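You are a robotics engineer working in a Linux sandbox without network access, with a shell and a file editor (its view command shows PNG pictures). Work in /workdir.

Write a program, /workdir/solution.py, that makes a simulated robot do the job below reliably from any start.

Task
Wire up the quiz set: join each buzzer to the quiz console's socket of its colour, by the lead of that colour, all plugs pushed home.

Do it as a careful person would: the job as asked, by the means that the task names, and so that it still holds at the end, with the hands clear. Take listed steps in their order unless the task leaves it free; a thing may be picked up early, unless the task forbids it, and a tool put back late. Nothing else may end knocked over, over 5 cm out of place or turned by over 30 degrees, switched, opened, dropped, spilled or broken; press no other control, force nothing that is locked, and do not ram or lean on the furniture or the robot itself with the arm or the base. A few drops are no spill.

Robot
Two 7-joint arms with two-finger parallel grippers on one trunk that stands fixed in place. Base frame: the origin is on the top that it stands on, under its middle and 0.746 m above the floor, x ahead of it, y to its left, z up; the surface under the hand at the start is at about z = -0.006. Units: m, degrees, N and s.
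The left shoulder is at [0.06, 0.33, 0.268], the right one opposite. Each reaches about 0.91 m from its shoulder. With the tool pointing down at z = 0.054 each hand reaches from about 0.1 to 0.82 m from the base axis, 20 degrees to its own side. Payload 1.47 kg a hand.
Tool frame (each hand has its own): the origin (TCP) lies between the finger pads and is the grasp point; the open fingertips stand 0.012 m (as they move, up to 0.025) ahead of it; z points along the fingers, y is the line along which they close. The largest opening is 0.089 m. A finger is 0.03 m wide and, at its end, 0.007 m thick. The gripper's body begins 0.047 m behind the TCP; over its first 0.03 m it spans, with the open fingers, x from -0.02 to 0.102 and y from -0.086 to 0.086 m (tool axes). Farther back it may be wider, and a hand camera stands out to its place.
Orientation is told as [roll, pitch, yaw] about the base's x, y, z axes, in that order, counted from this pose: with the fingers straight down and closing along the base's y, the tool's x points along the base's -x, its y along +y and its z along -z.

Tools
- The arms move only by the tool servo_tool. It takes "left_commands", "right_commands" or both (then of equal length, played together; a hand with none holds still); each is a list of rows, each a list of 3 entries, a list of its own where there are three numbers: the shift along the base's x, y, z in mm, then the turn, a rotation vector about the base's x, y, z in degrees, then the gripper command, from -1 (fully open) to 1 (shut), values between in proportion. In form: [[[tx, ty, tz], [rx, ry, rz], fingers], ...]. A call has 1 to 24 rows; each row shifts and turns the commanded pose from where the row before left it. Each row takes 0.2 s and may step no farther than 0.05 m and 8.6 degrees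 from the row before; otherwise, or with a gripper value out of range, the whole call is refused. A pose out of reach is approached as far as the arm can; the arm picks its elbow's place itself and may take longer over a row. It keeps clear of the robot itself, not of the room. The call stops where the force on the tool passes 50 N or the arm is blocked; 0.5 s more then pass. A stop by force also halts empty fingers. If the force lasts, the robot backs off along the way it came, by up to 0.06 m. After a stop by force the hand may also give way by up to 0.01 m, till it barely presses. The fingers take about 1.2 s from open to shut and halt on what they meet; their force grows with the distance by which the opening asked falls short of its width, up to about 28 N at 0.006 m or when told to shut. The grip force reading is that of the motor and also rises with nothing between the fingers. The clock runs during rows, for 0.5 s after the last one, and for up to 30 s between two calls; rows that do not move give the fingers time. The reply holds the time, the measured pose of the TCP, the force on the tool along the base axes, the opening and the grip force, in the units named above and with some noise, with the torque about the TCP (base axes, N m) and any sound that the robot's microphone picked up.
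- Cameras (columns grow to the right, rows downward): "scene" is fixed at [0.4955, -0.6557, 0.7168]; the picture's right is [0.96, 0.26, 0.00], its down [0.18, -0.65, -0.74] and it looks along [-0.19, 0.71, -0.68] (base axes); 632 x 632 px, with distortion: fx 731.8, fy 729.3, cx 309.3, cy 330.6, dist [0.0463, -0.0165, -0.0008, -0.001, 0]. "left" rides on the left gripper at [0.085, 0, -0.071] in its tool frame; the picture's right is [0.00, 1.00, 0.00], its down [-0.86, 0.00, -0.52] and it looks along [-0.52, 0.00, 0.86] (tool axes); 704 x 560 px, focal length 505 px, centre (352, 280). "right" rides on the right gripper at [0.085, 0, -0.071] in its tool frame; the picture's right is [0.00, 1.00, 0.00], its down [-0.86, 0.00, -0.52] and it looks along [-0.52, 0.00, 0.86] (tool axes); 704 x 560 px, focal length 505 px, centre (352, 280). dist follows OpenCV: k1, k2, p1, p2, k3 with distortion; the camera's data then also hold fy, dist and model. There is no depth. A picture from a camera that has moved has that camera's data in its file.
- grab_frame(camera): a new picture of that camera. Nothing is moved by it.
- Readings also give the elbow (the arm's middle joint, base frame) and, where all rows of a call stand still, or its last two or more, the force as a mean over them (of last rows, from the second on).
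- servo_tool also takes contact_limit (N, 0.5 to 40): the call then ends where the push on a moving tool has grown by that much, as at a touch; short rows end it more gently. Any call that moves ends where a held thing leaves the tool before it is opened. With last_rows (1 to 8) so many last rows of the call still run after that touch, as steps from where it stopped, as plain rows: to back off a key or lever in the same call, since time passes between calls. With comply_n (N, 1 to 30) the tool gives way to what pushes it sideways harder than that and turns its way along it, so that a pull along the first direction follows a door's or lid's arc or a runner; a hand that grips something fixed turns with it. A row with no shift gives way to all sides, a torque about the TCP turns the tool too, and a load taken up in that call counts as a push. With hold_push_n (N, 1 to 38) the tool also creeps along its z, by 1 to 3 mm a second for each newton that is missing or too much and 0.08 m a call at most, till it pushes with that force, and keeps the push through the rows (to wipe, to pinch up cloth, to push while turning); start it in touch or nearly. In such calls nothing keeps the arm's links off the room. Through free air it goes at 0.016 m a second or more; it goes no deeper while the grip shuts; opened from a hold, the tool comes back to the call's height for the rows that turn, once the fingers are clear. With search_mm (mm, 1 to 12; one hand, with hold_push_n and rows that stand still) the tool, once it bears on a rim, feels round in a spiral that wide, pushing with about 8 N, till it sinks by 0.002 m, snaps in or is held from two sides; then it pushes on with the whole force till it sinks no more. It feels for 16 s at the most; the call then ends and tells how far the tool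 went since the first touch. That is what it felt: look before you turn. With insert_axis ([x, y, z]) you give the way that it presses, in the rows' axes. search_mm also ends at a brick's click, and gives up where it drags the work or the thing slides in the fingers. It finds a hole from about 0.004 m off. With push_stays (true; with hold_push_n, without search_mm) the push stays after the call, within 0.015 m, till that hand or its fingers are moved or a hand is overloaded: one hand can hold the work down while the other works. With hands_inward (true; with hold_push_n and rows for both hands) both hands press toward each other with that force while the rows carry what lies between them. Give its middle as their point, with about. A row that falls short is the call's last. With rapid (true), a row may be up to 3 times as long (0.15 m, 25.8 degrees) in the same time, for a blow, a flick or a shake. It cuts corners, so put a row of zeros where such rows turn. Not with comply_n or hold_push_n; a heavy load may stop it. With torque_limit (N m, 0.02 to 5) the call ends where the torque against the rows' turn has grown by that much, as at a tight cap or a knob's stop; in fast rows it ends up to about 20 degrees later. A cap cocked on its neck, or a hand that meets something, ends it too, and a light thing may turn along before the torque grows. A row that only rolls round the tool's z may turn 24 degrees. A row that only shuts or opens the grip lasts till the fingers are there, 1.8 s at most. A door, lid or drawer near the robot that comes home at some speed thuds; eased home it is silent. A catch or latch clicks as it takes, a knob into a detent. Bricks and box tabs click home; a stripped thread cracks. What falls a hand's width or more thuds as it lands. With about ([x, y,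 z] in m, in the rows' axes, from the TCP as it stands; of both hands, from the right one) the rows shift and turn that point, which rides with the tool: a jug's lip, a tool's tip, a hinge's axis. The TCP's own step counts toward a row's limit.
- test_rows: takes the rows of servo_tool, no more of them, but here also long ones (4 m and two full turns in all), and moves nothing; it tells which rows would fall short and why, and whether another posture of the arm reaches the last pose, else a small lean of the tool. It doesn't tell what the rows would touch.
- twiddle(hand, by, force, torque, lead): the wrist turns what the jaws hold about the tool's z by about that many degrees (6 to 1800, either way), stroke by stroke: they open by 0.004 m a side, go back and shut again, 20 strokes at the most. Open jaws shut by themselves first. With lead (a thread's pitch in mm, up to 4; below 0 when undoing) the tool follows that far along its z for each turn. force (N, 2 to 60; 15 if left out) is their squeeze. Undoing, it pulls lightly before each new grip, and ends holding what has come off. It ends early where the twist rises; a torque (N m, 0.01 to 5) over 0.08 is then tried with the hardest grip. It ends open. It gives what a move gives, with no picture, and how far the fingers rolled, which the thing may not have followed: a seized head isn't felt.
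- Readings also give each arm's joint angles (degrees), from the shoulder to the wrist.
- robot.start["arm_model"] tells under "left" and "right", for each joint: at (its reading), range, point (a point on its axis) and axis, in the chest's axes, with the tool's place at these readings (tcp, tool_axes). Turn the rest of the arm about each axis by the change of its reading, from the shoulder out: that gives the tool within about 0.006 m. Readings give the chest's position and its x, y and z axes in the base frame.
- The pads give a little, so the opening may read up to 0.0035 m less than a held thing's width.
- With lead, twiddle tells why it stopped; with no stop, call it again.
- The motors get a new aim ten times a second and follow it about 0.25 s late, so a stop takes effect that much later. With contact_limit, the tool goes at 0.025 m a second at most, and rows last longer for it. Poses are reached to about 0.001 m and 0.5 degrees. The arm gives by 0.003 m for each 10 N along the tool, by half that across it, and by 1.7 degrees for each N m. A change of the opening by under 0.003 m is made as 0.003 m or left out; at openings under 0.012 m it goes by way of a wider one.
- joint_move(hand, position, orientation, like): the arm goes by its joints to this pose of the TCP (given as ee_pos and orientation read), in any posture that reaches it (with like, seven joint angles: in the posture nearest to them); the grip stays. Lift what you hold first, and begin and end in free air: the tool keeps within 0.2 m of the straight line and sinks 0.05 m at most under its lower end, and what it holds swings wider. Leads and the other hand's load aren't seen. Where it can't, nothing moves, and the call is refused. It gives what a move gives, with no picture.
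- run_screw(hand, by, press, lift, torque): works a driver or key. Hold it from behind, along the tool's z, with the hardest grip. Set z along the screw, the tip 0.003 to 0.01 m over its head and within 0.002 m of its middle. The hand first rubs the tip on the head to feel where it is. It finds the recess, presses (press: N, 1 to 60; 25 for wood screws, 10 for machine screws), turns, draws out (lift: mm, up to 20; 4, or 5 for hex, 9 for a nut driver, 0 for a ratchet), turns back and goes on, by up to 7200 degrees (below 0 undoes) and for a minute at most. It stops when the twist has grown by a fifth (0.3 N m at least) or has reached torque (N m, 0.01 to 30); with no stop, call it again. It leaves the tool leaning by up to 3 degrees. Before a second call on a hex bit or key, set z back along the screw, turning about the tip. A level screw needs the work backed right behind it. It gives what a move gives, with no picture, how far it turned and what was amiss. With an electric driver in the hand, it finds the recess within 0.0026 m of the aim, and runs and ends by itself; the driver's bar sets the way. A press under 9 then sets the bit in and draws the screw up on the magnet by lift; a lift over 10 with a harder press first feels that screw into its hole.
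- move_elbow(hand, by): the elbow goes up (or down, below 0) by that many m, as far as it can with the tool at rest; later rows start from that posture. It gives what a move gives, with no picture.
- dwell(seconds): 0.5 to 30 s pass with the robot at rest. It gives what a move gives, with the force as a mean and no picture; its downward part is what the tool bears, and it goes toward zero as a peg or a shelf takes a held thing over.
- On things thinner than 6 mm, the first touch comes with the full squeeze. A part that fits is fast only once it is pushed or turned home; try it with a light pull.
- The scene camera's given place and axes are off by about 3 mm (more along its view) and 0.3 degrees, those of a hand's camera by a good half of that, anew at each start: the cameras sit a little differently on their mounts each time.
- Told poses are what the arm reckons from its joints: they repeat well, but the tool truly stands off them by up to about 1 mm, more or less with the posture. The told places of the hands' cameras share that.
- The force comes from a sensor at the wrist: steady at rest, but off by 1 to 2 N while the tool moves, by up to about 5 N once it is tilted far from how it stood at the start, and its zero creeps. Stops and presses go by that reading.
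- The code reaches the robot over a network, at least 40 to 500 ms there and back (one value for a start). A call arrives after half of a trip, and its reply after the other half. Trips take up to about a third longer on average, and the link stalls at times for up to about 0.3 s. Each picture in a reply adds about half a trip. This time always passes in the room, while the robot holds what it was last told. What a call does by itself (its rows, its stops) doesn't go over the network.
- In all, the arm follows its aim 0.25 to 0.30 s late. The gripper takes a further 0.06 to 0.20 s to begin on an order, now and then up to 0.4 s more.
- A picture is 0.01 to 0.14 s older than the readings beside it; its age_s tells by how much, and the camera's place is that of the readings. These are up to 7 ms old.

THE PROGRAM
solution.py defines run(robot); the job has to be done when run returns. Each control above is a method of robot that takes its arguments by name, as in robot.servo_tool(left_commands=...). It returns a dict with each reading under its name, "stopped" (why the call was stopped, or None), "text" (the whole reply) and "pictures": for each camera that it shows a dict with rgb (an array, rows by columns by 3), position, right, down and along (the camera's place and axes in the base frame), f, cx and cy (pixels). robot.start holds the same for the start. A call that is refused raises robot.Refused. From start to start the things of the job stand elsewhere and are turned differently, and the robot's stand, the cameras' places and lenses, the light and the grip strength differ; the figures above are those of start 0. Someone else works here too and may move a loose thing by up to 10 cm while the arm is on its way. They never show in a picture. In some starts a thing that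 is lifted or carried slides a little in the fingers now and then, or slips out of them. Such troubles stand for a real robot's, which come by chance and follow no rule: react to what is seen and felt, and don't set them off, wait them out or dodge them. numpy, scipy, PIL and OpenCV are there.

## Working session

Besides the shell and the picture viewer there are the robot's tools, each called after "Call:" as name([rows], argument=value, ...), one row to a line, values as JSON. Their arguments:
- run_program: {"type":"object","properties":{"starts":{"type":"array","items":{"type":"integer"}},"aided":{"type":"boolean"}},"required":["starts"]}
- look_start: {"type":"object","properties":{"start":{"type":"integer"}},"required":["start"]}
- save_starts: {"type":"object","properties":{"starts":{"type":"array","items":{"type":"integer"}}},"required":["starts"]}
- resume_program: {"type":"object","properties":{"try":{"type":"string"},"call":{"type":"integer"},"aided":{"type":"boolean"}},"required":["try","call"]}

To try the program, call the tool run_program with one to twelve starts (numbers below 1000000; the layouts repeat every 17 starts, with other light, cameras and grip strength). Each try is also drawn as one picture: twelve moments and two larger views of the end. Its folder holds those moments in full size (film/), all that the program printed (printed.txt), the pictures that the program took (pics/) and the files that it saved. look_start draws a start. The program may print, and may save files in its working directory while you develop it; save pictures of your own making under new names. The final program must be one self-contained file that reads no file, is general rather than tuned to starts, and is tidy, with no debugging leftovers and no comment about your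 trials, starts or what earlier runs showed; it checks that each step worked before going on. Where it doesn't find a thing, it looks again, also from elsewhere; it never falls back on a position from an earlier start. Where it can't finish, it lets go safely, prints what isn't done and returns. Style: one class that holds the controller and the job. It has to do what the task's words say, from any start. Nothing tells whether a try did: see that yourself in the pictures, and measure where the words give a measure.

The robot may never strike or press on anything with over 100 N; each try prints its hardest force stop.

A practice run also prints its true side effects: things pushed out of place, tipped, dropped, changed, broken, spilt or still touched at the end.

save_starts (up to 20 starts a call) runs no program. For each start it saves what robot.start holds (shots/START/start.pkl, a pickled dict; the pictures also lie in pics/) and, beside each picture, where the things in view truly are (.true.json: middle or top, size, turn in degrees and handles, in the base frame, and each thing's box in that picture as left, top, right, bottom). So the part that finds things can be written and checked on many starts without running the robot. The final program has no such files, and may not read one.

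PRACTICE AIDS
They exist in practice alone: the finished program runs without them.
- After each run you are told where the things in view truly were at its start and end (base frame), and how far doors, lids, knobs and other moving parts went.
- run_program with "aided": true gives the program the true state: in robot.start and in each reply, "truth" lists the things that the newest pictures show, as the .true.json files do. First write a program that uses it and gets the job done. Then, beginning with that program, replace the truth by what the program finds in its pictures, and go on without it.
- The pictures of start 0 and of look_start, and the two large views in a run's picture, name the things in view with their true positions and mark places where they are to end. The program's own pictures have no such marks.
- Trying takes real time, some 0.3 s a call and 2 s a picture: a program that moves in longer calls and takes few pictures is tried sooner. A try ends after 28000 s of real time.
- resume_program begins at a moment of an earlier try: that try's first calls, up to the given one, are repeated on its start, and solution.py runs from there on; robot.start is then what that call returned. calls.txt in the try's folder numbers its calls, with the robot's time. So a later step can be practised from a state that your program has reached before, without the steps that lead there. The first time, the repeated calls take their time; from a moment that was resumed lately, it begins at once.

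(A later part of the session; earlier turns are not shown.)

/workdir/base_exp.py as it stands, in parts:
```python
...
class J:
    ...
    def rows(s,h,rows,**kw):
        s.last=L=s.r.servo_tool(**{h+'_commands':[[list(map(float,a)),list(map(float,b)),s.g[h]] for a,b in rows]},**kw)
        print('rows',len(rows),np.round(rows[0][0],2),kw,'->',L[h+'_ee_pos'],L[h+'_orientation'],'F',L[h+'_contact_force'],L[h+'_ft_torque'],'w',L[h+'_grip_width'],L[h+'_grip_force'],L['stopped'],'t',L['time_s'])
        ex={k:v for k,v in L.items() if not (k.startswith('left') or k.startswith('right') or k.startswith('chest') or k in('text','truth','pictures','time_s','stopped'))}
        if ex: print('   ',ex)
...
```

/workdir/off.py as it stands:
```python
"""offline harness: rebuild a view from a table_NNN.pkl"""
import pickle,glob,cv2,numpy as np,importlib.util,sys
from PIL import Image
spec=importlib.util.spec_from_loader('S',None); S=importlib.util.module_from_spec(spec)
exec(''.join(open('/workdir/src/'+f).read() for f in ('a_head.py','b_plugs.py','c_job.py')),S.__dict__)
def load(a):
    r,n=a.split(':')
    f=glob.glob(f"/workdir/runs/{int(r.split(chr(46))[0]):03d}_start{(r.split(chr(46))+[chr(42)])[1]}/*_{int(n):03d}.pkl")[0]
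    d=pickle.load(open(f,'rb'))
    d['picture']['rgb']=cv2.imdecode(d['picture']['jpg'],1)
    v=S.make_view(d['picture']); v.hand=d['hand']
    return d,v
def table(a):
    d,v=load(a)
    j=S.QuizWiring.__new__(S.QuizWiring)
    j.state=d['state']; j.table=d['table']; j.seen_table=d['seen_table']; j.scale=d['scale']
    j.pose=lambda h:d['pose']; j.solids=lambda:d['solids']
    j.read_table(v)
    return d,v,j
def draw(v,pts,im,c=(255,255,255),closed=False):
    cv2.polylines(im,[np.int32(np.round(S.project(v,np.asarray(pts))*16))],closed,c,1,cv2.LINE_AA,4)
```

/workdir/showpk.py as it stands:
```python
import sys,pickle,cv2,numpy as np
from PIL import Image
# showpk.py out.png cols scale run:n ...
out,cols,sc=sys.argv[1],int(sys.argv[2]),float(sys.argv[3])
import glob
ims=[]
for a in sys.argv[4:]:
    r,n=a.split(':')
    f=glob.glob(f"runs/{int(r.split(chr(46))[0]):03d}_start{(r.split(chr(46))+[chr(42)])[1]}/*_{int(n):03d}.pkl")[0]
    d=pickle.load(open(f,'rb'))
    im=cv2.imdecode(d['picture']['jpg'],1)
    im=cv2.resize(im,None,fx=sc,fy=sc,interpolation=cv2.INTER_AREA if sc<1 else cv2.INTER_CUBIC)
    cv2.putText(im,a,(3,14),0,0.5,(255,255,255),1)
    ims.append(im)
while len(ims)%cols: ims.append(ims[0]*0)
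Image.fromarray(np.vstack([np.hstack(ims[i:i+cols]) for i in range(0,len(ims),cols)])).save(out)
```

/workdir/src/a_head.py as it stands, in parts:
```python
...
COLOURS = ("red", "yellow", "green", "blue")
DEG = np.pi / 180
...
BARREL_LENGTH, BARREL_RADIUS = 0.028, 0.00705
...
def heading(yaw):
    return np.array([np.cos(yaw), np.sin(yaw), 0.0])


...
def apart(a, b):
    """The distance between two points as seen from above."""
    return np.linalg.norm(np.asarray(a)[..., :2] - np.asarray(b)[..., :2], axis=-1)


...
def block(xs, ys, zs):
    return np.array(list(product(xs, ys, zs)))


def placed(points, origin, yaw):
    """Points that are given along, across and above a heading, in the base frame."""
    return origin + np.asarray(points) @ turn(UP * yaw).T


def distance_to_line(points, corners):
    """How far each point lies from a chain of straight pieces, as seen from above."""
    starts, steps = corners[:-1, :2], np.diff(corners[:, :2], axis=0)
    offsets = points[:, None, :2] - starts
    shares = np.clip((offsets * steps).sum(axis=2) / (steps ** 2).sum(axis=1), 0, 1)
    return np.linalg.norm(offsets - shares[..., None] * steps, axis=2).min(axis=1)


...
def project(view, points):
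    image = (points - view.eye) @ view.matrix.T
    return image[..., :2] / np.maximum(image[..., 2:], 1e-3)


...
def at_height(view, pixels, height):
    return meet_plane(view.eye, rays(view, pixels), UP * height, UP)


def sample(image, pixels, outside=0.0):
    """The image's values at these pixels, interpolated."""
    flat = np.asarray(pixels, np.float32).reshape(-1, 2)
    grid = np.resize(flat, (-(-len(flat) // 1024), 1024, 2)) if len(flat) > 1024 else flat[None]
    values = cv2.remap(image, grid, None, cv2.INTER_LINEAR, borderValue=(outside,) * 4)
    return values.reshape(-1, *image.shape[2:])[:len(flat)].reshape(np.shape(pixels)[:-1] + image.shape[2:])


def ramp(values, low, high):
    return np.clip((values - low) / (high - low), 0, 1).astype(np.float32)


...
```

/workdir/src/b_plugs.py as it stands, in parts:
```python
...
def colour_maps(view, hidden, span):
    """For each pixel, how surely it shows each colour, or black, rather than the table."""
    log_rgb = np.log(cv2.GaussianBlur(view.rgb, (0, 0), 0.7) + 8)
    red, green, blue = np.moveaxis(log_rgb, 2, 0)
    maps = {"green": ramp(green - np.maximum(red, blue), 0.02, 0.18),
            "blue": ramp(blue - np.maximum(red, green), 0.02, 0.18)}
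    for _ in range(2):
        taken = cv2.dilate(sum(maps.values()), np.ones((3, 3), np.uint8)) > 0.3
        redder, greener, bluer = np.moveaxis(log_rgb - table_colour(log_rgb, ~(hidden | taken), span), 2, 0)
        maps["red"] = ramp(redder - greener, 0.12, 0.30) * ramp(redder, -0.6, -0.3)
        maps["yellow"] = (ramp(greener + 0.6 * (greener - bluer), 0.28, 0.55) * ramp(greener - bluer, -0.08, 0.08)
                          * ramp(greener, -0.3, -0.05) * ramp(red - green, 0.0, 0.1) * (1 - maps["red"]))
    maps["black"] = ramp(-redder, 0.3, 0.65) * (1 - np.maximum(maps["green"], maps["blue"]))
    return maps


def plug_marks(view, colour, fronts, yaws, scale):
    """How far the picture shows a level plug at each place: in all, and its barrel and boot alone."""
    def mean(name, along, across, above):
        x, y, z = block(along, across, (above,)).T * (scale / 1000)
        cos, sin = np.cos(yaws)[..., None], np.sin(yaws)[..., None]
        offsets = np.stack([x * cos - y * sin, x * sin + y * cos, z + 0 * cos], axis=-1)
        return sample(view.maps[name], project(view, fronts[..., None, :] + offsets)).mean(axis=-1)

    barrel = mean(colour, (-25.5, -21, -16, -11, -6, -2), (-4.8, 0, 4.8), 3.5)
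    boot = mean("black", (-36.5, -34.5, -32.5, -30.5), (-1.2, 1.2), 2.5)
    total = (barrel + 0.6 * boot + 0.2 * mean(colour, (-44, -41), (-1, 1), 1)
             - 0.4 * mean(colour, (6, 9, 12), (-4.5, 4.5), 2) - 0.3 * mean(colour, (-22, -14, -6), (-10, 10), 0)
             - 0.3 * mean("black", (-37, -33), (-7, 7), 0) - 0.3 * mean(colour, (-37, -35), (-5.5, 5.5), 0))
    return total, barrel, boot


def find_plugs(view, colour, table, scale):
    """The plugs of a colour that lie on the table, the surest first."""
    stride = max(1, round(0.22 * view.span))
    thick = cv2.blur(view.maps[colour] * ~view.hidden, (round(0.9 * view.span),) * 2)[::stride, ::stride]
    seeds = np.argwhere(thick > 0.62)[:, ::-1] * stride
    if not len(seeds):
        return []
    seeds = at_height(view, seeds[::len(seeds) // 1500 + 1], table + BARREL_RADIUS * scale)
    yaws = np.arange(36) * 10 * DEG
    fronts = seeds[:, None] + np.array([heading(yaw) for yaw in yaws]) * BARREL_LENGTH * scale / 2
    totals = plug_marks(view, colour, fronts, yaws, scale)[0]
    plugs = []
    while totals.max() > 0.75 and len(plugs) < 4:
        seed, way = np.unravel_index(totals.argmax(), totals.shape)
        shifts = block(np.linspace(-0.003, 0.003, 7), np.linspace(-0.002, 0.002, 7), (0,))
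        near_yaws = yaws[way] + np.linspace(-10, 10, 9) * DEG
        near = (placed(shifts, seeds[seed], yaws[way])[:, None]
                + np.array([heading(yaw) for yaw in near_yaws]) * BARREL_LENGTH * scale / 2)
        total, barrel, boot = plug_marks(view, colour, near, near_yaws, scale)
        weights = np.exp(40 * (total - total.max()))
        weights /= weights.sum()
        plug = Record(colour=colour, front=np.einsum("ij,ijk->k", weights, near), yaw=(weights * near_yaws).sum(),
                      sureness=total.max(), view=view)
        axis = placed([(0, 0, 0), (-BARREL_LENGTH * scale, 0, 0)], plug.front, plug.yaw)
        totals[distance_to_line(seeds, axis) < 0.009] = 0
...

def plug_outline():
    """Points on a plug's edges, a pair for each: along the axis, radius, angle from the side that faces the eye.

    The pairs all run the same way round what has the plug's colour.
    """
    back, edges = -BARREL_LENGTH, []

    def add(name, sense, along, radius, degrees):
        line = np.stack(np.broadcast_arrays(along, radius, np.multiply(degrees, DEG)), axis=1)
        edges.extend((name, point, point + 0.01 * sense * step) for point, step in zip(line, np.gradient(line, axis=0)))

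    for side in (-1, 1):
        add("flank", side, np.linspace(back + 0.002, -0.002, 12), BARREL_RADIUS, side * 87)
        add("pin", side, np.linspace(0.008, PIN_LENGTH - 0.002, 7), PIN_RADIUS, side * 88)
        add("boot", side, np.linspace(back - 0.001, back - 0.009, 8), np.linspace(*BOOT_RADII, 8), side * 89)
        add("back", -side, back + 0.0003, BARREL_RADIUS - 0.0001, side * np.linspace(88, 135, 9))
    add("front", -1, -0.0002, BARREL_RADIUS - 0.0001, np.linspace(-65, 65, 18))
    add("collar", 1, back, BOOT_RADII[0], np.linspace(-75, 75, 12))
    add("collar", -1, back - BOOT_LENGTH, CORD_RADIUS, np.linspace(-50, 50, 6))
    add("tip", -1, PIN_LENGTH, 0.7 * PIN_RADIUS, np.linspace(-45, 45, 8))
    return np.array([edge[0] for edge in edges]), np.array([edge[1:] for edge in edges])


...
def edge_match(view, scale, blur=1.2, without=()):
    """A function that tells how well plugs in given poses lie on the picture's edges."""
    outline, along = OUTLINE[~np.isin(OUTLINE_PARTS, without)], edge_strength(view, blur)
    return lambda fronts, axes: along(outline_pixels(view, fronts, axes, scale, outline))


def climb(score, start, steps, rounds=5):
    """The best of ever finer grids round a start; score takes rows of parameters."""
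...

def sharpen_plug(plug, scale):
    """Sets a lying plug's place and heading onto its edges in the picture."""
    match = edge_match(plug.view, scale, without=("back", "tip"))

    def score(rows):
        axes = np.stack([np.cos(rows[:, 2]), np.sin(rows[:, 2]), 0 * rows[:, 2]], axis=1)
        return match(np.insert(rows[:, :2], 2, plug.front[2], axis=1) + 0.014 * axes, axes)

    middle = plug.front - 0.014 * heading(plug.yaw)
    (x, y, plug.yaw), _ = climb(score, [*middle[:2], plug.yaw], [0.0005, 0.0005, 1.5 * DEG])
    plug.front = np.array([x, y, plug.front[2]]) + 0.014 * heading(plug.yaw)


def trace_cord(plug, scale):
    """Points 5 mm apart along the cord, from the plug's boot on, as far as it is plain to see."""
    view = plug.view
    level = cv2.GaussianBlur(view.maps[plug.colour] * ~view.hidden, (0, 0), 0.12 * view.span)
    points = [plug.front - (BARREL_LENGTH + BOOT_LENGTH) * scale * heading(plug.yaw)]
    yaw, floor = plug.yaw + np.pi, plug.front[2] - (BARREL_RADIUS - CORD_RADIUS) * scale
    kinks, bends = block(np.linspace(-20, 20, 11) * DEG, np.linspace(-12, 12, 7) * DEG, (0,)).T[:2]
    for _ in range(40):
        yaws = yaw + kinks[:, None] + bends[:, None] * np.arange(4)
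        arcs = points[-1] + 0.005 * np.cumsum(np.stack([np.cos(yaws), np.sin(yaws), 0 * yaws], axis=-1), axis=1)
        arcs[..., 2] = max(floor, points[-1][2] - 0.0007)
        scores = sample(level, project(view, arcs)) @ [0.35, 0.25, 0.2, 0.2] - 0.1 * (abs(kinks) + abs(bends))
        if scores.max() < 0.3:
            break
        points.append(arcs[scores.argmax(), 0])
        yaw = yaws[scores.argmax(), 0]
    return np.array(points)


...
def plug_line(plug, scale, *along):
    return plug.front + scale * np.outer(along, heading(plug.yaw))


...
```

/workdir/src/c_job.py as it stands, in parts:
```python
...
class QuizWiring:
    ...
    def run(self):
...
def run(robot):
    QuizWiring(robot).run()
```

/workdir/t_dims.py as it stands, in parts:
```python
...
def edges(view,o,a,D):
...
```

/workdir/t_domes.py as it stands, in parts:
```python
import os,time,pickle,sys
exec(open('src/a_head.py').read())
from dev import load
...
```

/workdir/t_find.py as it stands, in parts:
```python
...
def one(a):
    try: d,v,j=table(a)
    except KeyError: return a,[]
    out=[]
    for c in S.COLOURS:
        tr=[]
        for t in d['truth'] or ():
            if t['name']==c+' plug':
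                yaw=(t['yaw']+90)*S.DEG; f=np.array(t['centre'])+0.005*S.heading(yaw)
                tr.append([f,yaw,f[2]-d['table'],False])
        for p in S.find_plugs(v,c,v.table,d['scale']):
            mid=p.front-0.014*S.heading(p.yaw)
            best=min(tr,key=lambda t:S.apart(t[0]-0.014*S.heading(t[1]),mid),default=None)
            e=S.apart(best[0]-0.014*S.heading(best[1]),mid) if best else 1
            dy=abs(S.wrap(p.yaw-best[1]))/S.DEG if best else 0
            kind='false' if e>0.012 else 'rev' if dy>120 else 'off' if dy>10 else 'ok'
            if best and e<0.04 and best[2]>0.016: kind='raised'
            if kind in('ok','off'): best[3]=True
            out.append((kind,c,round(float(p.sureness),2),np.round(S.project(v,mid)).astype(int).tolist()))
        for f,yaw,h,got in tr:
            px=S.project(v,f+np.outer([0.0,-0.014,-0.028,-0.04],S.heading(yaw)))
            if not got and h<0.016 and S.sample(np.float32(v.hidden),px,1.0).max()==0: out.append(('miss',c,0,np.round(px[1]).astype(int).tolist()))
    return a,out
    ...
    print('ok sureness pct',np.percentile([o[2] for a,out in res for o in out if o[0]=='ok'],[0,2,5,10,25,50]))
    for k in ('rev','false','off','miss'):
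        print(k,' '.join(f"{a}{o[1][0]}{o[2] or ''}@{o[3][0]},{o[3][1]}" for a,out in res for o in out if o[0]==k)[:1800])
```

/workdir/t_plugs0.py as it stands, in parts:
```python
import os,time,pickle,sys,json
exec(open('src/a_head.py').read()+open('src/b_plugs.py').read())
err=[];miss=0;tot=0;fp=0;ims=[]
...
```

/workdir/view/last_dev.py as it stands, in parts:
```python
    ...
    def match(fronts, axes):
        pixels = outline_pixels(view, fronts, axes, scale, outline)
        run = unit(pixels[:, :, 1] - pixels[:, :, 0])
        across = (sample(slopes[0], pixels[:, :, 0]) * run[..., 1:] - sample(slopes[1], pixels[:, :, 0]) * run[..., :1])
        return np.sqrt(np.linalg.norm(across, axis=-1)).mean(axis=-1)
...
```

```bash
cd /workdir && python3 - <<'E'
import re
p='src/b_plugs.py'; s=open(p).read()
a=s.index('def plug_marks'); b=s.index('def plug_outline')
new='''def plug_marks(view, colour, fronts, yaws, scale):
    """How far the picture shows a level plug at each place: in all, and its barrel and boot alone."""
    def mean(image, along, across, above, outside=0.0):
        x, y, z = block(along, across, (above,)).T * (scale / 1000)
        cos, sin = np.cos(yaws)[..., None], np.sin(yaws)[..., None]
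        offsets = np.stack([x * cos - y * sin, x * sin + y * cos, z + 0 * cos], axis=-1)
        return sample(image, project(view, fronts[..., None, :] + offsets), outside).mean(axis=-1)

    own, black = view.maps[colour], view.maps["black"] * ~view.hidden
    veil = np.max([view.maps[other] for other in COLOURS if other != colour] + [view.hidden], axis=0)
    barrel = mean(own, (-25.5, -21, -16, -11, -6, -2), (-4.8, 0, 4.8), 3.5)
    boot = mean(np.maximum(black, 0.5 * veil), (-36.5, -34.5, -32.5, -30.5), (-1.2, 1.2), 2.5, outside=0.5)
    cord = mean(np.maximum(own, 0.5 * veil), (-44, -41), (-1, 1), 1, outside=0.5)
    total = (barrel + 0.6 * boot + 0.2 * cord - 0.6 * mean(black, (-52, -48, -44), (-1, 1), 2)
             - 0.4 * mean(own, (6, 9, 12), (-4.5, 4.5), 2) - 0.3 * mean(own, (-22, -14, -6), (-10, 10), 0)
             - 0.3 * mean(black, (-37, -33), (-7, 7), 0) - 0.3 * mean(own, (-37, -35), (-5.5, 5.5), 0)
             - 0.2 * mean(own, (14, 18, 22), (-1, 1), 2))
    return total, barrel, boot


def find_plugs(view, colour, table, scale):
    """The plugs of a colour that lie on the table, the surest first."""
    stride = max(1, round(0.22 * view.span))
    thick = cv2.blur(view.maps[colour] * ~view.hidden, (round(0.9 * view.span),) * 2)[::stride, ::stride]
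    seeds = np.argwhere(thick > 0.62)[:, ::-1] * stride
    if not len(seeds):
        return []
    seeds = at_height(view, seeds[::len(seeds) // 1500 + 1], table + BARREL_RADIUS * scale)
    yaws = np.arange(36) * 10 * DEG
    fronts = seeds[:, None] + np.array([heading(yaw) for yaw in yaws]) * BARREL_LENGTH * scale / 2
    totals = plug_marks(view, colour, fronts, yaws, scale)[0]
    plugs = []
    while totals.max() > 0.75 and len(plugs) < 4:
        seed, way = np.unravel_index(totals.argmax(), totals.shape)
        shifts = block(np.linspace(-0.003, 0.003, 7), np.linspace(-0.002, 0.002, 7), (0,))
        near_yaws = yaws[way] + np.linspace(-10, 10, 9) * DEG
        near = (placed(shifts, seeds[seed], yaws[way])[:, None]
                + np.array([heading(yaw) for yaw in near_yaws]) * BARREL_LENGTH * scale / 2)
        total, barrel, boot = plug_marks(view, colour, near, near_yaws, scale)
        weights = np.exp(40 * (total - total.max()))
        weights /= weights.sum()
        plug = Record(colour=colour, front=np.einsum("ij,ijk->k", weights, near), yaw=(weights * near_yaws).sum(),
                      sureness=total.max(), view=view)
        axis = plug_line(plug, scale, *np.linspace(0, -BARREL_LENGTH, 5))
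        totals[distance_to_line(seeds, axis) < 0.009] = 0
        totals[seed] = 0
        cut_off = sample(np.float32(view.hidden), project(view, axis), outside=1.0).mean() > 0.3
        if total.max() > 1.0 and (weights * barrel).sum() > 0.55 and (weights * boot).sum() > 0.2 and not cut_off:
            plugs.append(plug)
    return plugs


'''
open(p,'w').write(s[:a]+new+s[b:])
E
python3 t_find.py 11
```

```text
Counter({'ok': 473, 'raised': 35, 'miss': 11, 'rev': 11, 'off': 10, 'false': 3})
ok sureness pct [1.03   1.3244 1.39   1.45   1.64   1.77  ]
rev 11.5:20y1.21@635,362 11.5:24r1.48@95,354 12.0:18r1.21@480,525 12.0:25r1.08@36,458 12.1:22r1.27@580,273 12.1:23r1.37@566,329 12.1:26r1.29@568,330 12.1:37r1.21@419,455 12.1:38r1.37@576,324 12.1:62b1.52@632,409 12.5:25r1.07@98,368
false 11.3:16y1.09@369,318 12.2:40r1.12@618,393 12.5:32g1.06@488,40
off 11.2:40r1.57@453,375 12.0:25r1.28@31,440 12.1:30r1.47@29,424 12.1:71r1.55@353,235 12.1:84r1.52@362,237 12.5:15y1.23@632,360 12.6:34b1.54@23,137 12.6:35b1.52@53,224 12.6:53b1.7@390,243 12.7:19r1.27@671,326
miss 11.5:8y@646,321 11.5:20y@634,372 11.5:24r@94,352 12.1:22r@581,273 12.1:23r@567,327 12.1:26r@568,328 12.1:37r@420,451 12.1:38r@578,320 12.5:8y@650,322 12.6:38b@235,321 12.6:43b@469,208
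```

```bash
cd /workdir && cat > crops.py <<'E'
import sys,re
from off import *
# crops.py out cols item...   item = run.start:n<c>[score]@x,y
ims=[]
for it in sys.argv[3:]:
    m=re.match(r'([\d.]+:\d+)([rygb])[\d.]*@(-?\d+),(-?\d+)',it); a,c,x,y=m.groups(); x,y=int(x),int(y)
    d,v,j=table(a); col=[k for k in S.COLOURS if k[0]==c][0]
    im=np.uint8(v.rgb).copy()
    mp=np.uint8(255*np.dstack([v.maps[col],v.maps['black'],v.hidden*0.6]))
    for p in S.find_plugs(v,col,v.table,d['scale']):
        draw(v,S.plug_line(p,d['scale'],0.028,0),im); 
    cr=lambda I:cv2.resize(cv2.getRectSubPix(I,(150,150),(x,y)),(225,225),interpolation=cv2.INTER_CUBIC)
    t=np.hstack([cr(im),cr(mp)]); cv2.putText(t,it,(3,14),0,0.45,(255,255,255),1); ims.append(t)
cols=int(sys.argv[2])
while len(ims)%cols: ims.append(ims[0]*0)
Image.fromarray(np.vstack([np.hstack(ims[i:i+cols]) for i in range(0,len(ims),cols)])).save(sys.argv[1])
E
python3 crops.py view/a.png 3 11.5:20y1.21@635,362 11.5:24r1.48@95,354 12.0:18r1.21@480,525 12.1:22r1.27@580,273 12.1:37r1.21@419,455 12.1:62b1.52@632,409 11.3:16y1.09@369,318 12.2:40r1.12@618,393 12.5:32g1.06@488,40 11.5:8y@646,321 12.6:38b@235,321 12.6:53b1.7@390,243
```

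```text
(no output)
```

View /workdir/view/a.png

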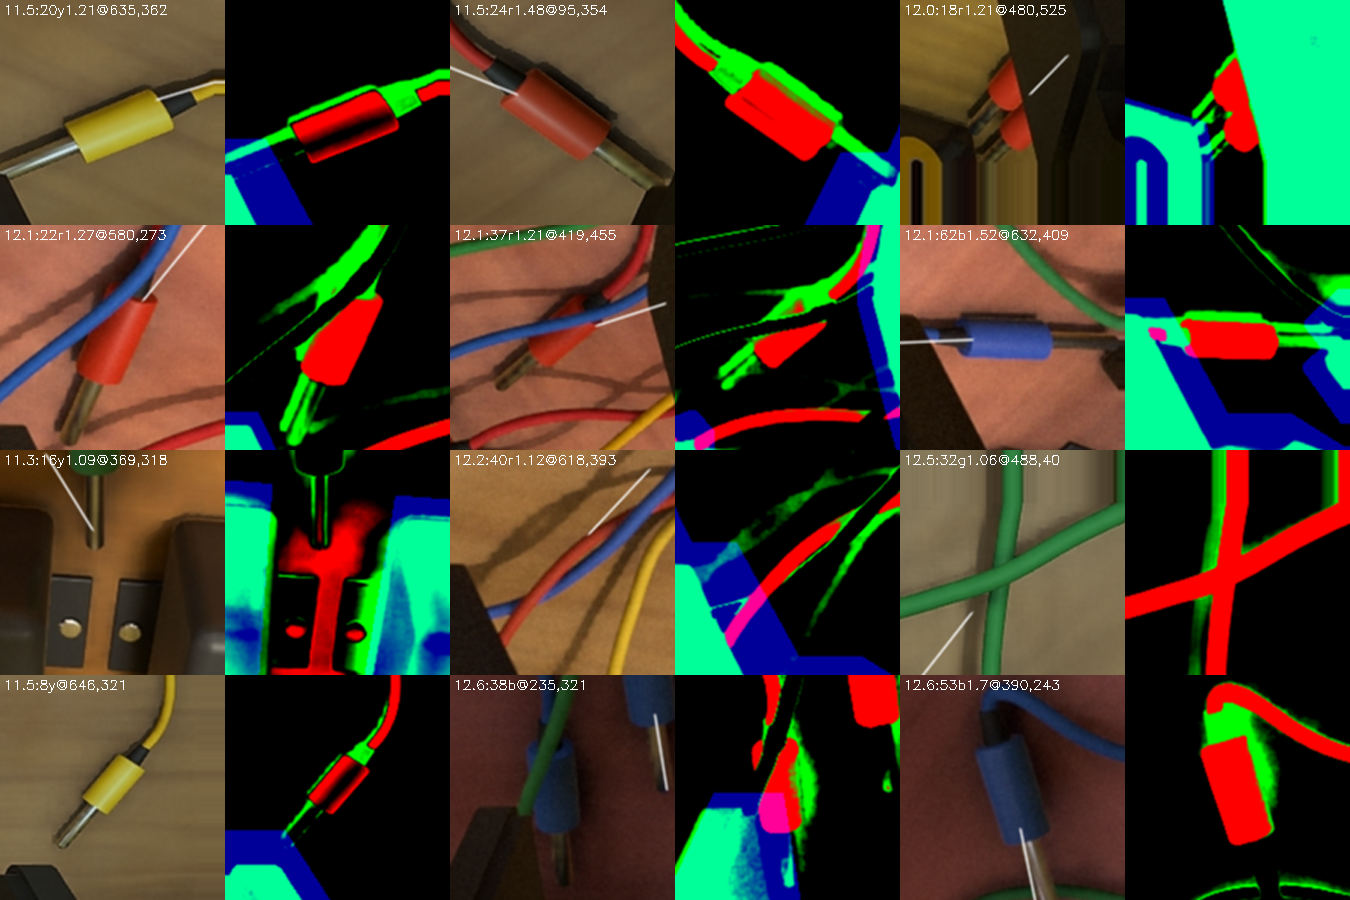

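```bash
cd /workdir && ls *.py && python3 - <<'E'
p='src/b_plugs.py'; s=open(p).read()
a=s.index('    own, black = view.maps[colour], view'); b=s.index('    return total, barrel, boot')
new='''    own, black = view.maps[colour], view.maps["black"] * ~view.hidden
    near = cv2.dilate(own, np.ones((2 * round(0.2 * view.span) + 1,) * 2, np.uint8))
    veil = 0.5 * np.max([view.maps[other] for other in COLOURS if other != colour] + [view.hidden], axis=0)
    barrel = mean(own, (-25.5, -21, -16, -11, -6, -2), (-4.8, 0, 4.8), 3.5)
    boot = mean(np.maximum(black, veil), (-36.5, -34.5, -32.5, -30.5), (-1.2, 1.2), 2.5, outside=0.5)
    cord = mean(np.maximum(near, veil) - 2 * black * (1 - near), (-50, -46, -42), (-1, 1), 1, outside=0.5)
    total = (barrel + 0.6 * boot + 0.25 * cord - 0.3 * mean(near, (14, 18, 22), (-1, 1), 1)
             - 0.4 * mean(own, (6, 9, 12), (-4.5, 4.5), 2) - 0.3 * mean(own, (-22, -14, -6), (-10, 10), 0)
             - 0.2 * mean(black, (-37, -33), (-7, 7), 0) - 0.3 * mean(own, (-37, -35), (-5.5, 5.5), 0))
'''
s=s[:a]+new+s[b:]
s=s.replace("ramp(red - green, 0.0, 0.1)","ramp(red - green, -0.02, 0.04)")
open(p,'w').write(s)
E
python3 t_find.py 11; cat t_plugs.py 2>/dev/null | head -50
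```

```text
base_exp.py
crops.py
dev.py
mkresume.py
mont.py
off.py
showpk.py
solution.py
t1.py
t2.py
t3.py
t_dims.py
t_domes.py
t_find.py
t_grip.py
t_plugs0.py
Counter({'ok': 483, 'raised': 50, 'off': 10, 'rev': 7, 'miss': 5, 'false': 3})
ok sureness pct [1.05   1.3764 1.471  1.53   1.695  1.83  ]
rev 12.0:18r1.25@480,525 12.0:25r1.12@28,450 12.1:22r1.31@580,273 12.1:23r1.39@566,327 12.1:30r1.57@29,424 12.1:37r1.24@419,455 12.1:91b1.39@624,401
false 11.3:16y1.11@369,318 12.2:40r1.16@620,391 12.5:32g1.08@488,40
off 12.0:25r1.08@21,439 12.1:30r1.09@34,438 12.1:71r1.56@353,235 12.1:84r1.54@364,236 12.5:15y1.08@645,367 12.5:25r1.19@89,364 12.6:34b1.57@22,137 12.6:35b1.57@54,223 12.6:53b1.71@390,243 12.7:19r1.31@671,326
miss 12.1:22r@581,273 12.1:23r@567,327 12.1:37r@420,451 12.6:38b@235,321 12.6:43b@469,208
```

```bash
cd /workdir && python3 - <<'E'
p='src/b_plugs.py'; s=open(p).read()
a=s.index('    plugs = []\n    while totals.max() > 0.75'); b=s.index('def plug_outline')
new='''    plugs = []
    while totals.max() > 0.75 and len(plugs) < 4:
        seed, way = np.unravel_index(totals.argmax(), totals.shape)
        plug = max((fit_plug(view, colour, seeds[seed], yaws[way] + flip, scale) for flip in (0, np.pi)),
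                   key=lambda each: each.sureness)
        axis = plug_line(plug, scale, *np.linspace(0, -BARREL_LENGTH, 5))
        totals[distance_to_line(seeds, axis) < 0.009] = 0
        totals[seed] = 0
        if plug.sureness > 1.0 and sample(np.float32(view.hidden), project(view, axis), outside=1.0).mean() < 0.3:
            plugs.append(plug)
    return sorted(plugs, key=lambda plug: -plug.sureness)


def fit_plug(view, colour, middle, yaw, scale):
    """The lying plug near this place and heading that best fits first the colours, then the edges."""
    shifts = block(np.linspace(-0.004, 0.004, 9), np.linspace(-0.002, 0.002, 7), (0,))
    middles, yaws = placed(shifts, middle, yaw), yaw + np.linspace(-12, 12, 9) * DEG
    half = BARREL_LENGTH * scale / 2
    total, barrel, boot = plug_marks(view, colour, middles[:, None] + half * heading(yaws), yaws, scale)
    weights = np.exp(40 * (total - total.max()))
    weights /= weights.sum()
    match = edge_match(view, scale, without=("back", "tip"))

    def score(rows):
        return match(np.insert(rows[:, :2], 2, middle[2], axis=1) + half * heading(rows[:, 2]), heading(rows[:, 2]))

    start = [*(weights.sum(axis=1) @ middles)[:2], weights.sum(axis=0) @ yaws]
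    (x, y, yaw), edges = climb(score, start, [0.0005, 0.0005, 1.5 * DEG])
    whole = (weights * barrel).sum() > 0.5 and (weights * boot).sum() > 0.2
    return Record(colour=colour, front=np.array([x, y, middle[2]]) + half * heading(yaw), yaw=yaw, view=view,
                  sureness=whole * (total.max() + KK * (edges - E0)), edges=edges)


'''
s=s[:a]+new+s[b:]
a=s.index('def sharpen_plug'); b=s.index('def trace_cord')
s=s[:a]+s[b:]
s=s.replace("np.array([heading(yaw) for yaw in yaws]) * BARREL_LENGTH","heading(yaws) * BARREL_LENGTH")
s="import os; KK=float(os.environ.get('KK',0)); E0=float(os.environ.get('E0',0))\n"+s
open(p,'w').write(s)
p='src/a_head.py'; s=open(p).read()
s=s.replace("return np.array([np.cos(yaw), np.sin(yaw), 0.0])","return np.stack([np.cos(yaw), np.sin(yaw), 0.0 * yaw], axis=-1)")
open(p,'w').write(s)
p='t_find.py'; s=open(p).read()
s=s.replace("astype(int).tolist()))\n        for f,yaw","astype(int).tolist(),getattr(p,'edges',0)))\n        for f,yaw")
s=s.replace("    for k in ('rev'","    print('edges',np.percentile([o[4] for a,out in res for o in out if o[0]=='ok'],[0,2,5,10,25,50,90]).round(2),[(o[0][0],round(float(o[4]),2)) for a,out in res for o in out if o[0] in('rev','false')])\n    for k in ('rev'")
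open(p,'w').write(s)
E
KK=0 python3 t_find.py 11; KK=1.5 E0=0.8 python3 t_find.py 11
```

```text
Counter({'ok': 483, 'raised': 51, 'off': 11, 'false': 11, 'rev': 6, 'miss': 4})
ok sureness pct [1.2   1.37  1.48  1.54  1.695 1.83 ]
edges [0.67 0.97 1.18 1.3  1.42 1.52 1.72] [('f', 0.81), ('f', 0.83), ('f', 0.91), ('f', 0.92), ('f', 0.73), ('r', 1.03), ('f', 0.83), ('f', 1.03), ('r', 1.27), ('r', 1.03), ('r', 0.83), ('r', 1.19), ('f', 0.57), ('r', 1.25), ('f', 0.95), ('f', 0.56), ('f', 0.56)]
rev 12.0:18r1.25@479,526 12.1:23r1.4@566,323 12.1:30r1.57@31,422 12.1:30r1.29@28,430 12.1:37r1.24@420,454 12.1:91b1.39@624,402
false 11.3:16y1.12@371,320 11.3:16y1.08@352,392 11.5:46r1.16@297,409 11.5:48r1.19@343,374 11.5:49r1.01@567,356 12.1:22r1.0@580,357 12.1:22b1.01@592,232 12.1:48y1.06@695,396 12.2:40r1.16@620,390 12.5:32g1.09@487,48 12.7:28r1.02@528,314
off 11.2:37r1.05@180,38 11.2:39r1.83@502,240 11.2:40r1.68@450,378 11.5:20y1.05@643,373 12.0:18r1.11@484,532 12.0:25r1.13@29,448 12.1:84r1.53@363,237 12.2:18r1.0@26,68 12.6:34b1.56@22,136 12.6:53b1.71@390,242 12.7:19r1.23@667,328
miss 12.1:23r@567,327 12.1:37r@420,451 12.6:38b@235,321 12.6:43b@469,208
Counter({'ok': 485, 'raised': 49, 'false': 19, 'off': 9, 'rev': 6, 'miss': 4})
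ok sureness pct [1.1   1.714 2.15  2.434 2.63  2.86 ]
edges [0.67 0.97 1.18 1.3  1.42 1.52 1.72] [('f', 0.81), ('f', 0.83), ('f', 0.91), ('f', 0.92), ('r', 1.03), ('f', 1.14), ('f', 0.83), ('f', 1.03), ('f', 1.1), ('f', 1.09), ('f', 1.09), ('f', 1.1), ('r', 1.03), ('r', 0.83), ('r', 1.19), ('f', 1.11), ('f', 1.08), ('f', 1.03), ('f', 1.1), ('f', 1.07), ('f', 0.99), ('f', 1.05), ('r', 1.37), ('f', 0.95), ('r', 1.02)]
rev 12.0:18r1.58@479,526 12.1:30r1.92@31,422 12.1:30r1.33@28,430 12.1:37r1.83@420,454 12.1:84r2.14@362,234 12.6:43b1.24@470,208
false 11.3:16y1.14@371,320 11.3:16y1.13@352,392 11.5:46r1.33@297,409 11.5:48r1.38@343,374 12.0:18r1.42@482,534 12.1:22r1.05@580,357 12.1:22b1.35@592,232 12.1:23b1.44@579,290 12.1:24b1.31@582,302 12.1:25b1.3@586,292 12.1:26b1.34@583,293 12.1:38b1.35@594,284 12.1:39b1.32@588,290 12.1:40b1.22@606,268 12.1:41b1.34@602,276 12.1:46b1.32@615,248 12.1:55b1.19@635,212 12.1:69b1.34@592,301 12.2:40r1.38@620,390
off 11.2:39r2.89@502,240 11.2:40r2.44@450,378 11.5:20y1.38@643,373 12.0:18r1.31@475,506 12.0:25r1.36@29,448 12.0:25r1.0@31,457 12.6:34b1.88@22,136 12.6:53b2.36@390,242 12.7:19r1.33@667,328
miss 12.1:37r@420,451 12.1:84r@359,232 12.6:38b@235,321 12.6:43b@469,208
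```

```bash
cd /workdir && sed -i 's/(weights \* barrel).sum() > 0.5 and/(weights * barrel).sum() > 0.53 and/' src/b_plugs.py && time KK=0.8 E0=1.2 python3 t_find.py 11
```

```text
Counter({'ok': 482, 'raised': 32, 'off': 4, 'rev': 4, 'miss': 4})
ok sureness pct [1.04 1.3  1.57 1.73 1.88 2.06]
edges [0.75 1.02 1.19 1.31 1.43 1.52 1.72] [('r', 1.03), ('r', 1.03), ('r', 1.19), ('r', 1.37)]
rev 12.0:18r1.11@479,526 12.1:30r1.44@31,422 12.1:37r1.23@420,454 12.1:84r1.42@362,234
false 
off 11.2:39r2.08@502,240 11.2:40r1.77@450,378 12.6:34b1.41@22,136 12.6:53b1.73@390,242
miss 12.1:37r@420,451 12.1:84r@359,232 12.6:38b@235,321 12.6:43b@469,208
real	1m14.053s
user	2m9.104s
sys	0m16.036s
```

```bash
cd /workdir && python3 showpk.py view/a.png 3 0.7 12.0:16 12.0:28 12.6:22 12.6:48 12.6:52 12.2:39; grep -n -B2 -A3 "PICK#16\|PICK#28" runs/012_start0/log.txt | cut -c1-200; grep -n -A4 "PICK#32" runs/012_start6/log.txt | cut -c1-200
```

```text
25-[136s c85] step r green barrel (391,-115,20|0,0,337) console 0.78
26-[138s c87]  look#16 r g(0.409,-0.123;-40|1.8)
27:[146s c91] PICK#16 FAILED r green barrel (389,-104,20|0,0,320) ('console', 0) o20 c1.4  dz 7.4 w 20.3
28-[150s c95]  look#17 r g(0.413,-0.119;-40|1.7)
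29-[150s c95] step r blue barrel (306,43,20|0,0,383) buzzer 1.16
30-[153s c97]  look#18 r r(0.475,0.197;20|1.2)BAD[ 9.  -0.1]19 r(0.497,0.216;17|1.1)BAD[8.2 0.2]19 b(0.365,0.047;27|1.8)
--
52-[326s c197] step l green barrel (391,-101,19|0,0,-40) console 1.44
53-[332s c201]  look#28 l g(0.417,-0.114;-29|1.8)
54:[339s c204] PICK#28 FAILED l green barrel (396,-102,19|0,0,-29) ('console', 0) o26 c1.3  dz 4.5 w 26.4
55-[344s c209]  look#29 l g(0.422,-0.105;-23|1.7)
56-[344s c209] step l green barrel (396,-93,19|0,0,-23) console 1.55
57-[347s c212]  look#30 l g(0.421,-0.105;-24|1.6)
66:[273s c194] PICK#32 ok r red barrel (658,-106,21|0,0,273) ('buzzer', 28) o26 c1.5  dz 0.2 w 14.3
67-[278s c196]   grip#33 ok  prior [-20.4  -2.3  18.7] fit [-21.6  -2.3  18.6] -0.5 true [-21.8   0.1  18.5] 0 F1
68-[300s c211]   push in it sank [26.6 -0.  -0. ] snap peak 24
69-[303s c213] step r yellow barrel (579,-166,20|0,0,263) buzzer 3.66
70-[305s c215]  look#34 r y(0.575,-0.196;-98|1.7)BAD[-18.3   6.6]169 b(0.451,-0.134;-105|1.5)BAD[-2. -5.]-14
```

View /workdir/view/a.png

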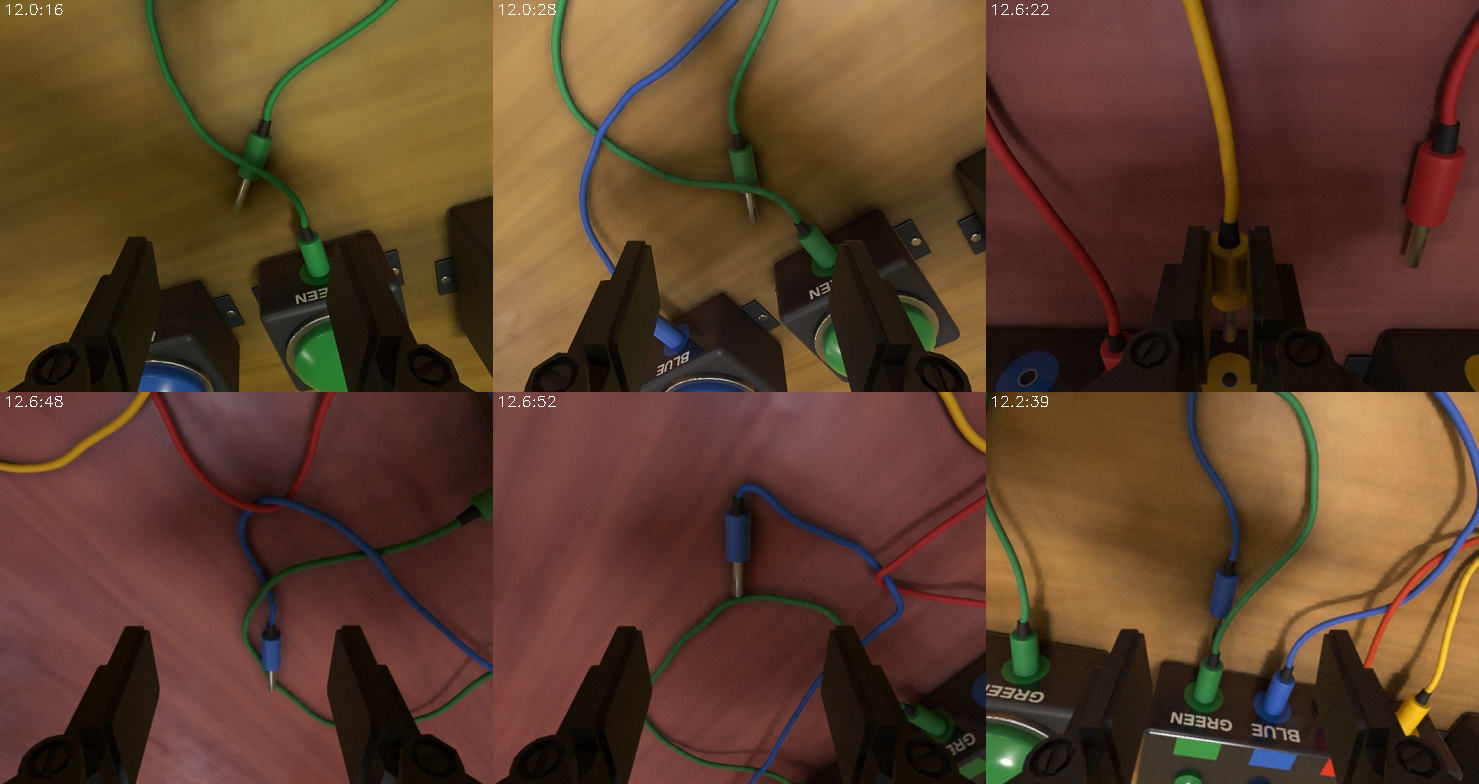

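```bash
cd /workdir && python3 - <<'E'
p='src/b_plugs.py'; s=open(p).read()
s=s[s.index('\n')+1:]
s=s.replace("sureness=whole * (total.max() + KK * (edges - E0)), edges=edges)","sureness=whole * (total.max() + 0.8 * (edges - 1.2)))")
open(p,'w').write(s)
E
python3 - <<'E'
from off import *
d,v,j=table('12.1:7')
print([k for k in d['state']])
for a in ('12.1:7','12.1:8','12.6:9','12.6:11','12.0:8','12.2:8','12.2:9','12.7:8','12.5:8'):
    try: d,v,j=table(a)
    except Exception as e: print(a,e); continue
    for c in S.COLOURS:
        ps=S.find_plugs(v,c,v.table,d['scale'])[:2]
        if len(ps)==2:
            A,B=[S.trace_cord(p,d['scale']) for p in ps]
            D=S.apart(A[:,None],B); tot=D+0.005*(np.arange(len(A))[:,None]+np.arange(len(B)))
            print(a,c,len(A),len(B),'min gap %.3f'%D.min(),'L %.3f'%tot.flat[D.argmin()],'scale %.2f'%d['scale'])
E
head -c 1500 runs/012_start6/calls.txt; tail -5 runs/012_start6/calls.txt | cut -c1-300
```

```text
['stopped', 'time_s', 'left_ee_pos', 'left_orientation', 'left_contact_force', 'left_ft_torque', 'left_grip_width', 'left_grip_force', 'left_joint angles', 'left_elbow', 'right_ee_pos', 'right_orientation', 'right_contact_force', 'right_ft_torque', 'right_grip_width', 'right_grip_force', 'right_joint angles', 'right_elbow', "left joints allow a turn about the tool's z of", 'chest position', 'chest axes', 'truth']
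12.1:7 red 30 1 min gap 0.068 L 0.073 scale 1.00
12.1:7 yellow 41 20 min gap 0.106 L 0.136 scale 1.00
12.1:8 red 41 41 min gap 0.066 L 0.086 scale 1.00
12.1:8 blue 41 41 min gap 0.065 L 0.080 scale 1.00
12.6:9 red 40 9 min gap 0.067 L 0.087 scale 1.02
12.6:9 yellow 41 41 min gap 0.071 L 0.471 scale 1.02
12.6:11 green 24 31 min gap 0.088 L 0.118 scale 1.02
12.0:8 red 41 41 min gap 0.020 L 0.040 scale 1.00
12.0:8 green 28 41 min gap 0.068 L 0.113 scale 1.00
12.0:8 blue 36 33 min gap 0.058 L 0.083 scale 1.00
12.2:8 red 41 41 min gap 0.053 L 0.108 scale 1.09
12.2:8 yellow 41 41 min gap 0.066 L 0.466 scale 1.09
12.2:8 blue 41 41 min gap 0.068 L 0.468 scale 1.09
12.2:9 green 41 41 min gap 0.070 L 0.470 scale 1.09
12.2:9 blue 41 9 min gap 0.070 L 0.090 scale 1.09
12.7:8 red 19 41 min gap 0.092 L 0.112 scale 1.01
12.7:8 blue 41 41 min gap 0.065 L 0.085 scale 1.01
12.5:8 red 41 41 min gap 0.045 L 0.045 scale 1.04
12.5:8 green 37 12 min gap 0.064 L 0.099 scale 1.04
12.5:8 blue 41 41 min gap 0.069 L 0.469 scale 1.04
1 3.5 s servo_tool
2 5.7 s move_elbow
3 5.8 s grab_frame
4 6.0 s grab_frame
5 8.1 s servo_tool
6 9.3 s move_elbow
7 9.4 s grab_frame
8 10.7 s servo_tool
9 10.8 s grab_frame
10 12.5 s servo_tool
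11 14.3 s servo_tool
12 14.4 s grab_frame
13 15.9 s servo_tool
14 16.0 s grab_frame
15 17.9 s servo_tool
16 19.7 s servo_tool
17 19.8 s grab_frame
18 21.1 s servo_tool
19 21.2 s grab_frame
20 23.5 s servo_tool
21 23.6 s grab_frame
22 26.4 s servo_tool
23 26.5 s grab_frame
24 29.0 s servo_tool
25 30.4 s move_elbow
26 30.5 s grab_frame
27 33.2 s servo_tool
28 35.9 s servo_tool
29 36.0 s grab_frame
30 37.9 s servo_tool
31 39.1 s servo_tool
32 40.4 s servo_tool
33 43.1 s servo_tool
34 44.0 s servo_tool
35 45.2 s servo_tool
36 48.5 s servo_tool
37 48.8 s grab_frame
38 50.9 s servo_tool
39 55.0 s servo_tool
40 56.1 s servo_tool
41 57.1 s servo_tool
42 58.2 s servo_tool
43 59.2 s servo_tool
44 60.3 s servo_tool
45 61.3 s servo_tool
46 62.4 s servo_tool
47 63.4 s servo_tool
48 64.7 s servo_tool
49 66.3 s servo_tool
50 66.5 s grab_frame
51 68.7 s servo_tool
52 69.7 s servo_tool
53 70.9 s servo_tool
54 72.0 s servo_tool
55 73.0 s servo_tool
56 74.1 s servo_tool
57 75.1 s servo_tool
58 76.2 s servo_tool
59 77.2 s servo_tool
60 78.3 s servo_tool
61 79.4 s servo_tool
62 80.4 s servo_tool
63 81.5 s servo_tool
64 82.7 s servo_tool
65 84.4 s servo_tool
66 86.2 s servo_tool
67 86.3 s grab_frame
68 89.5 s servo_tool
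69 89.7 s grab_frame
70 91.7 s servo_tool
71 93.0 s servo_tool
72 94.2 s servo_tool
73 9437 670.5 s servo_tool
438 671.3 s servo_tool
439 672.2 s servo_tool
440 673.0 s servo_tool
441 673.9 s servo_tool
```

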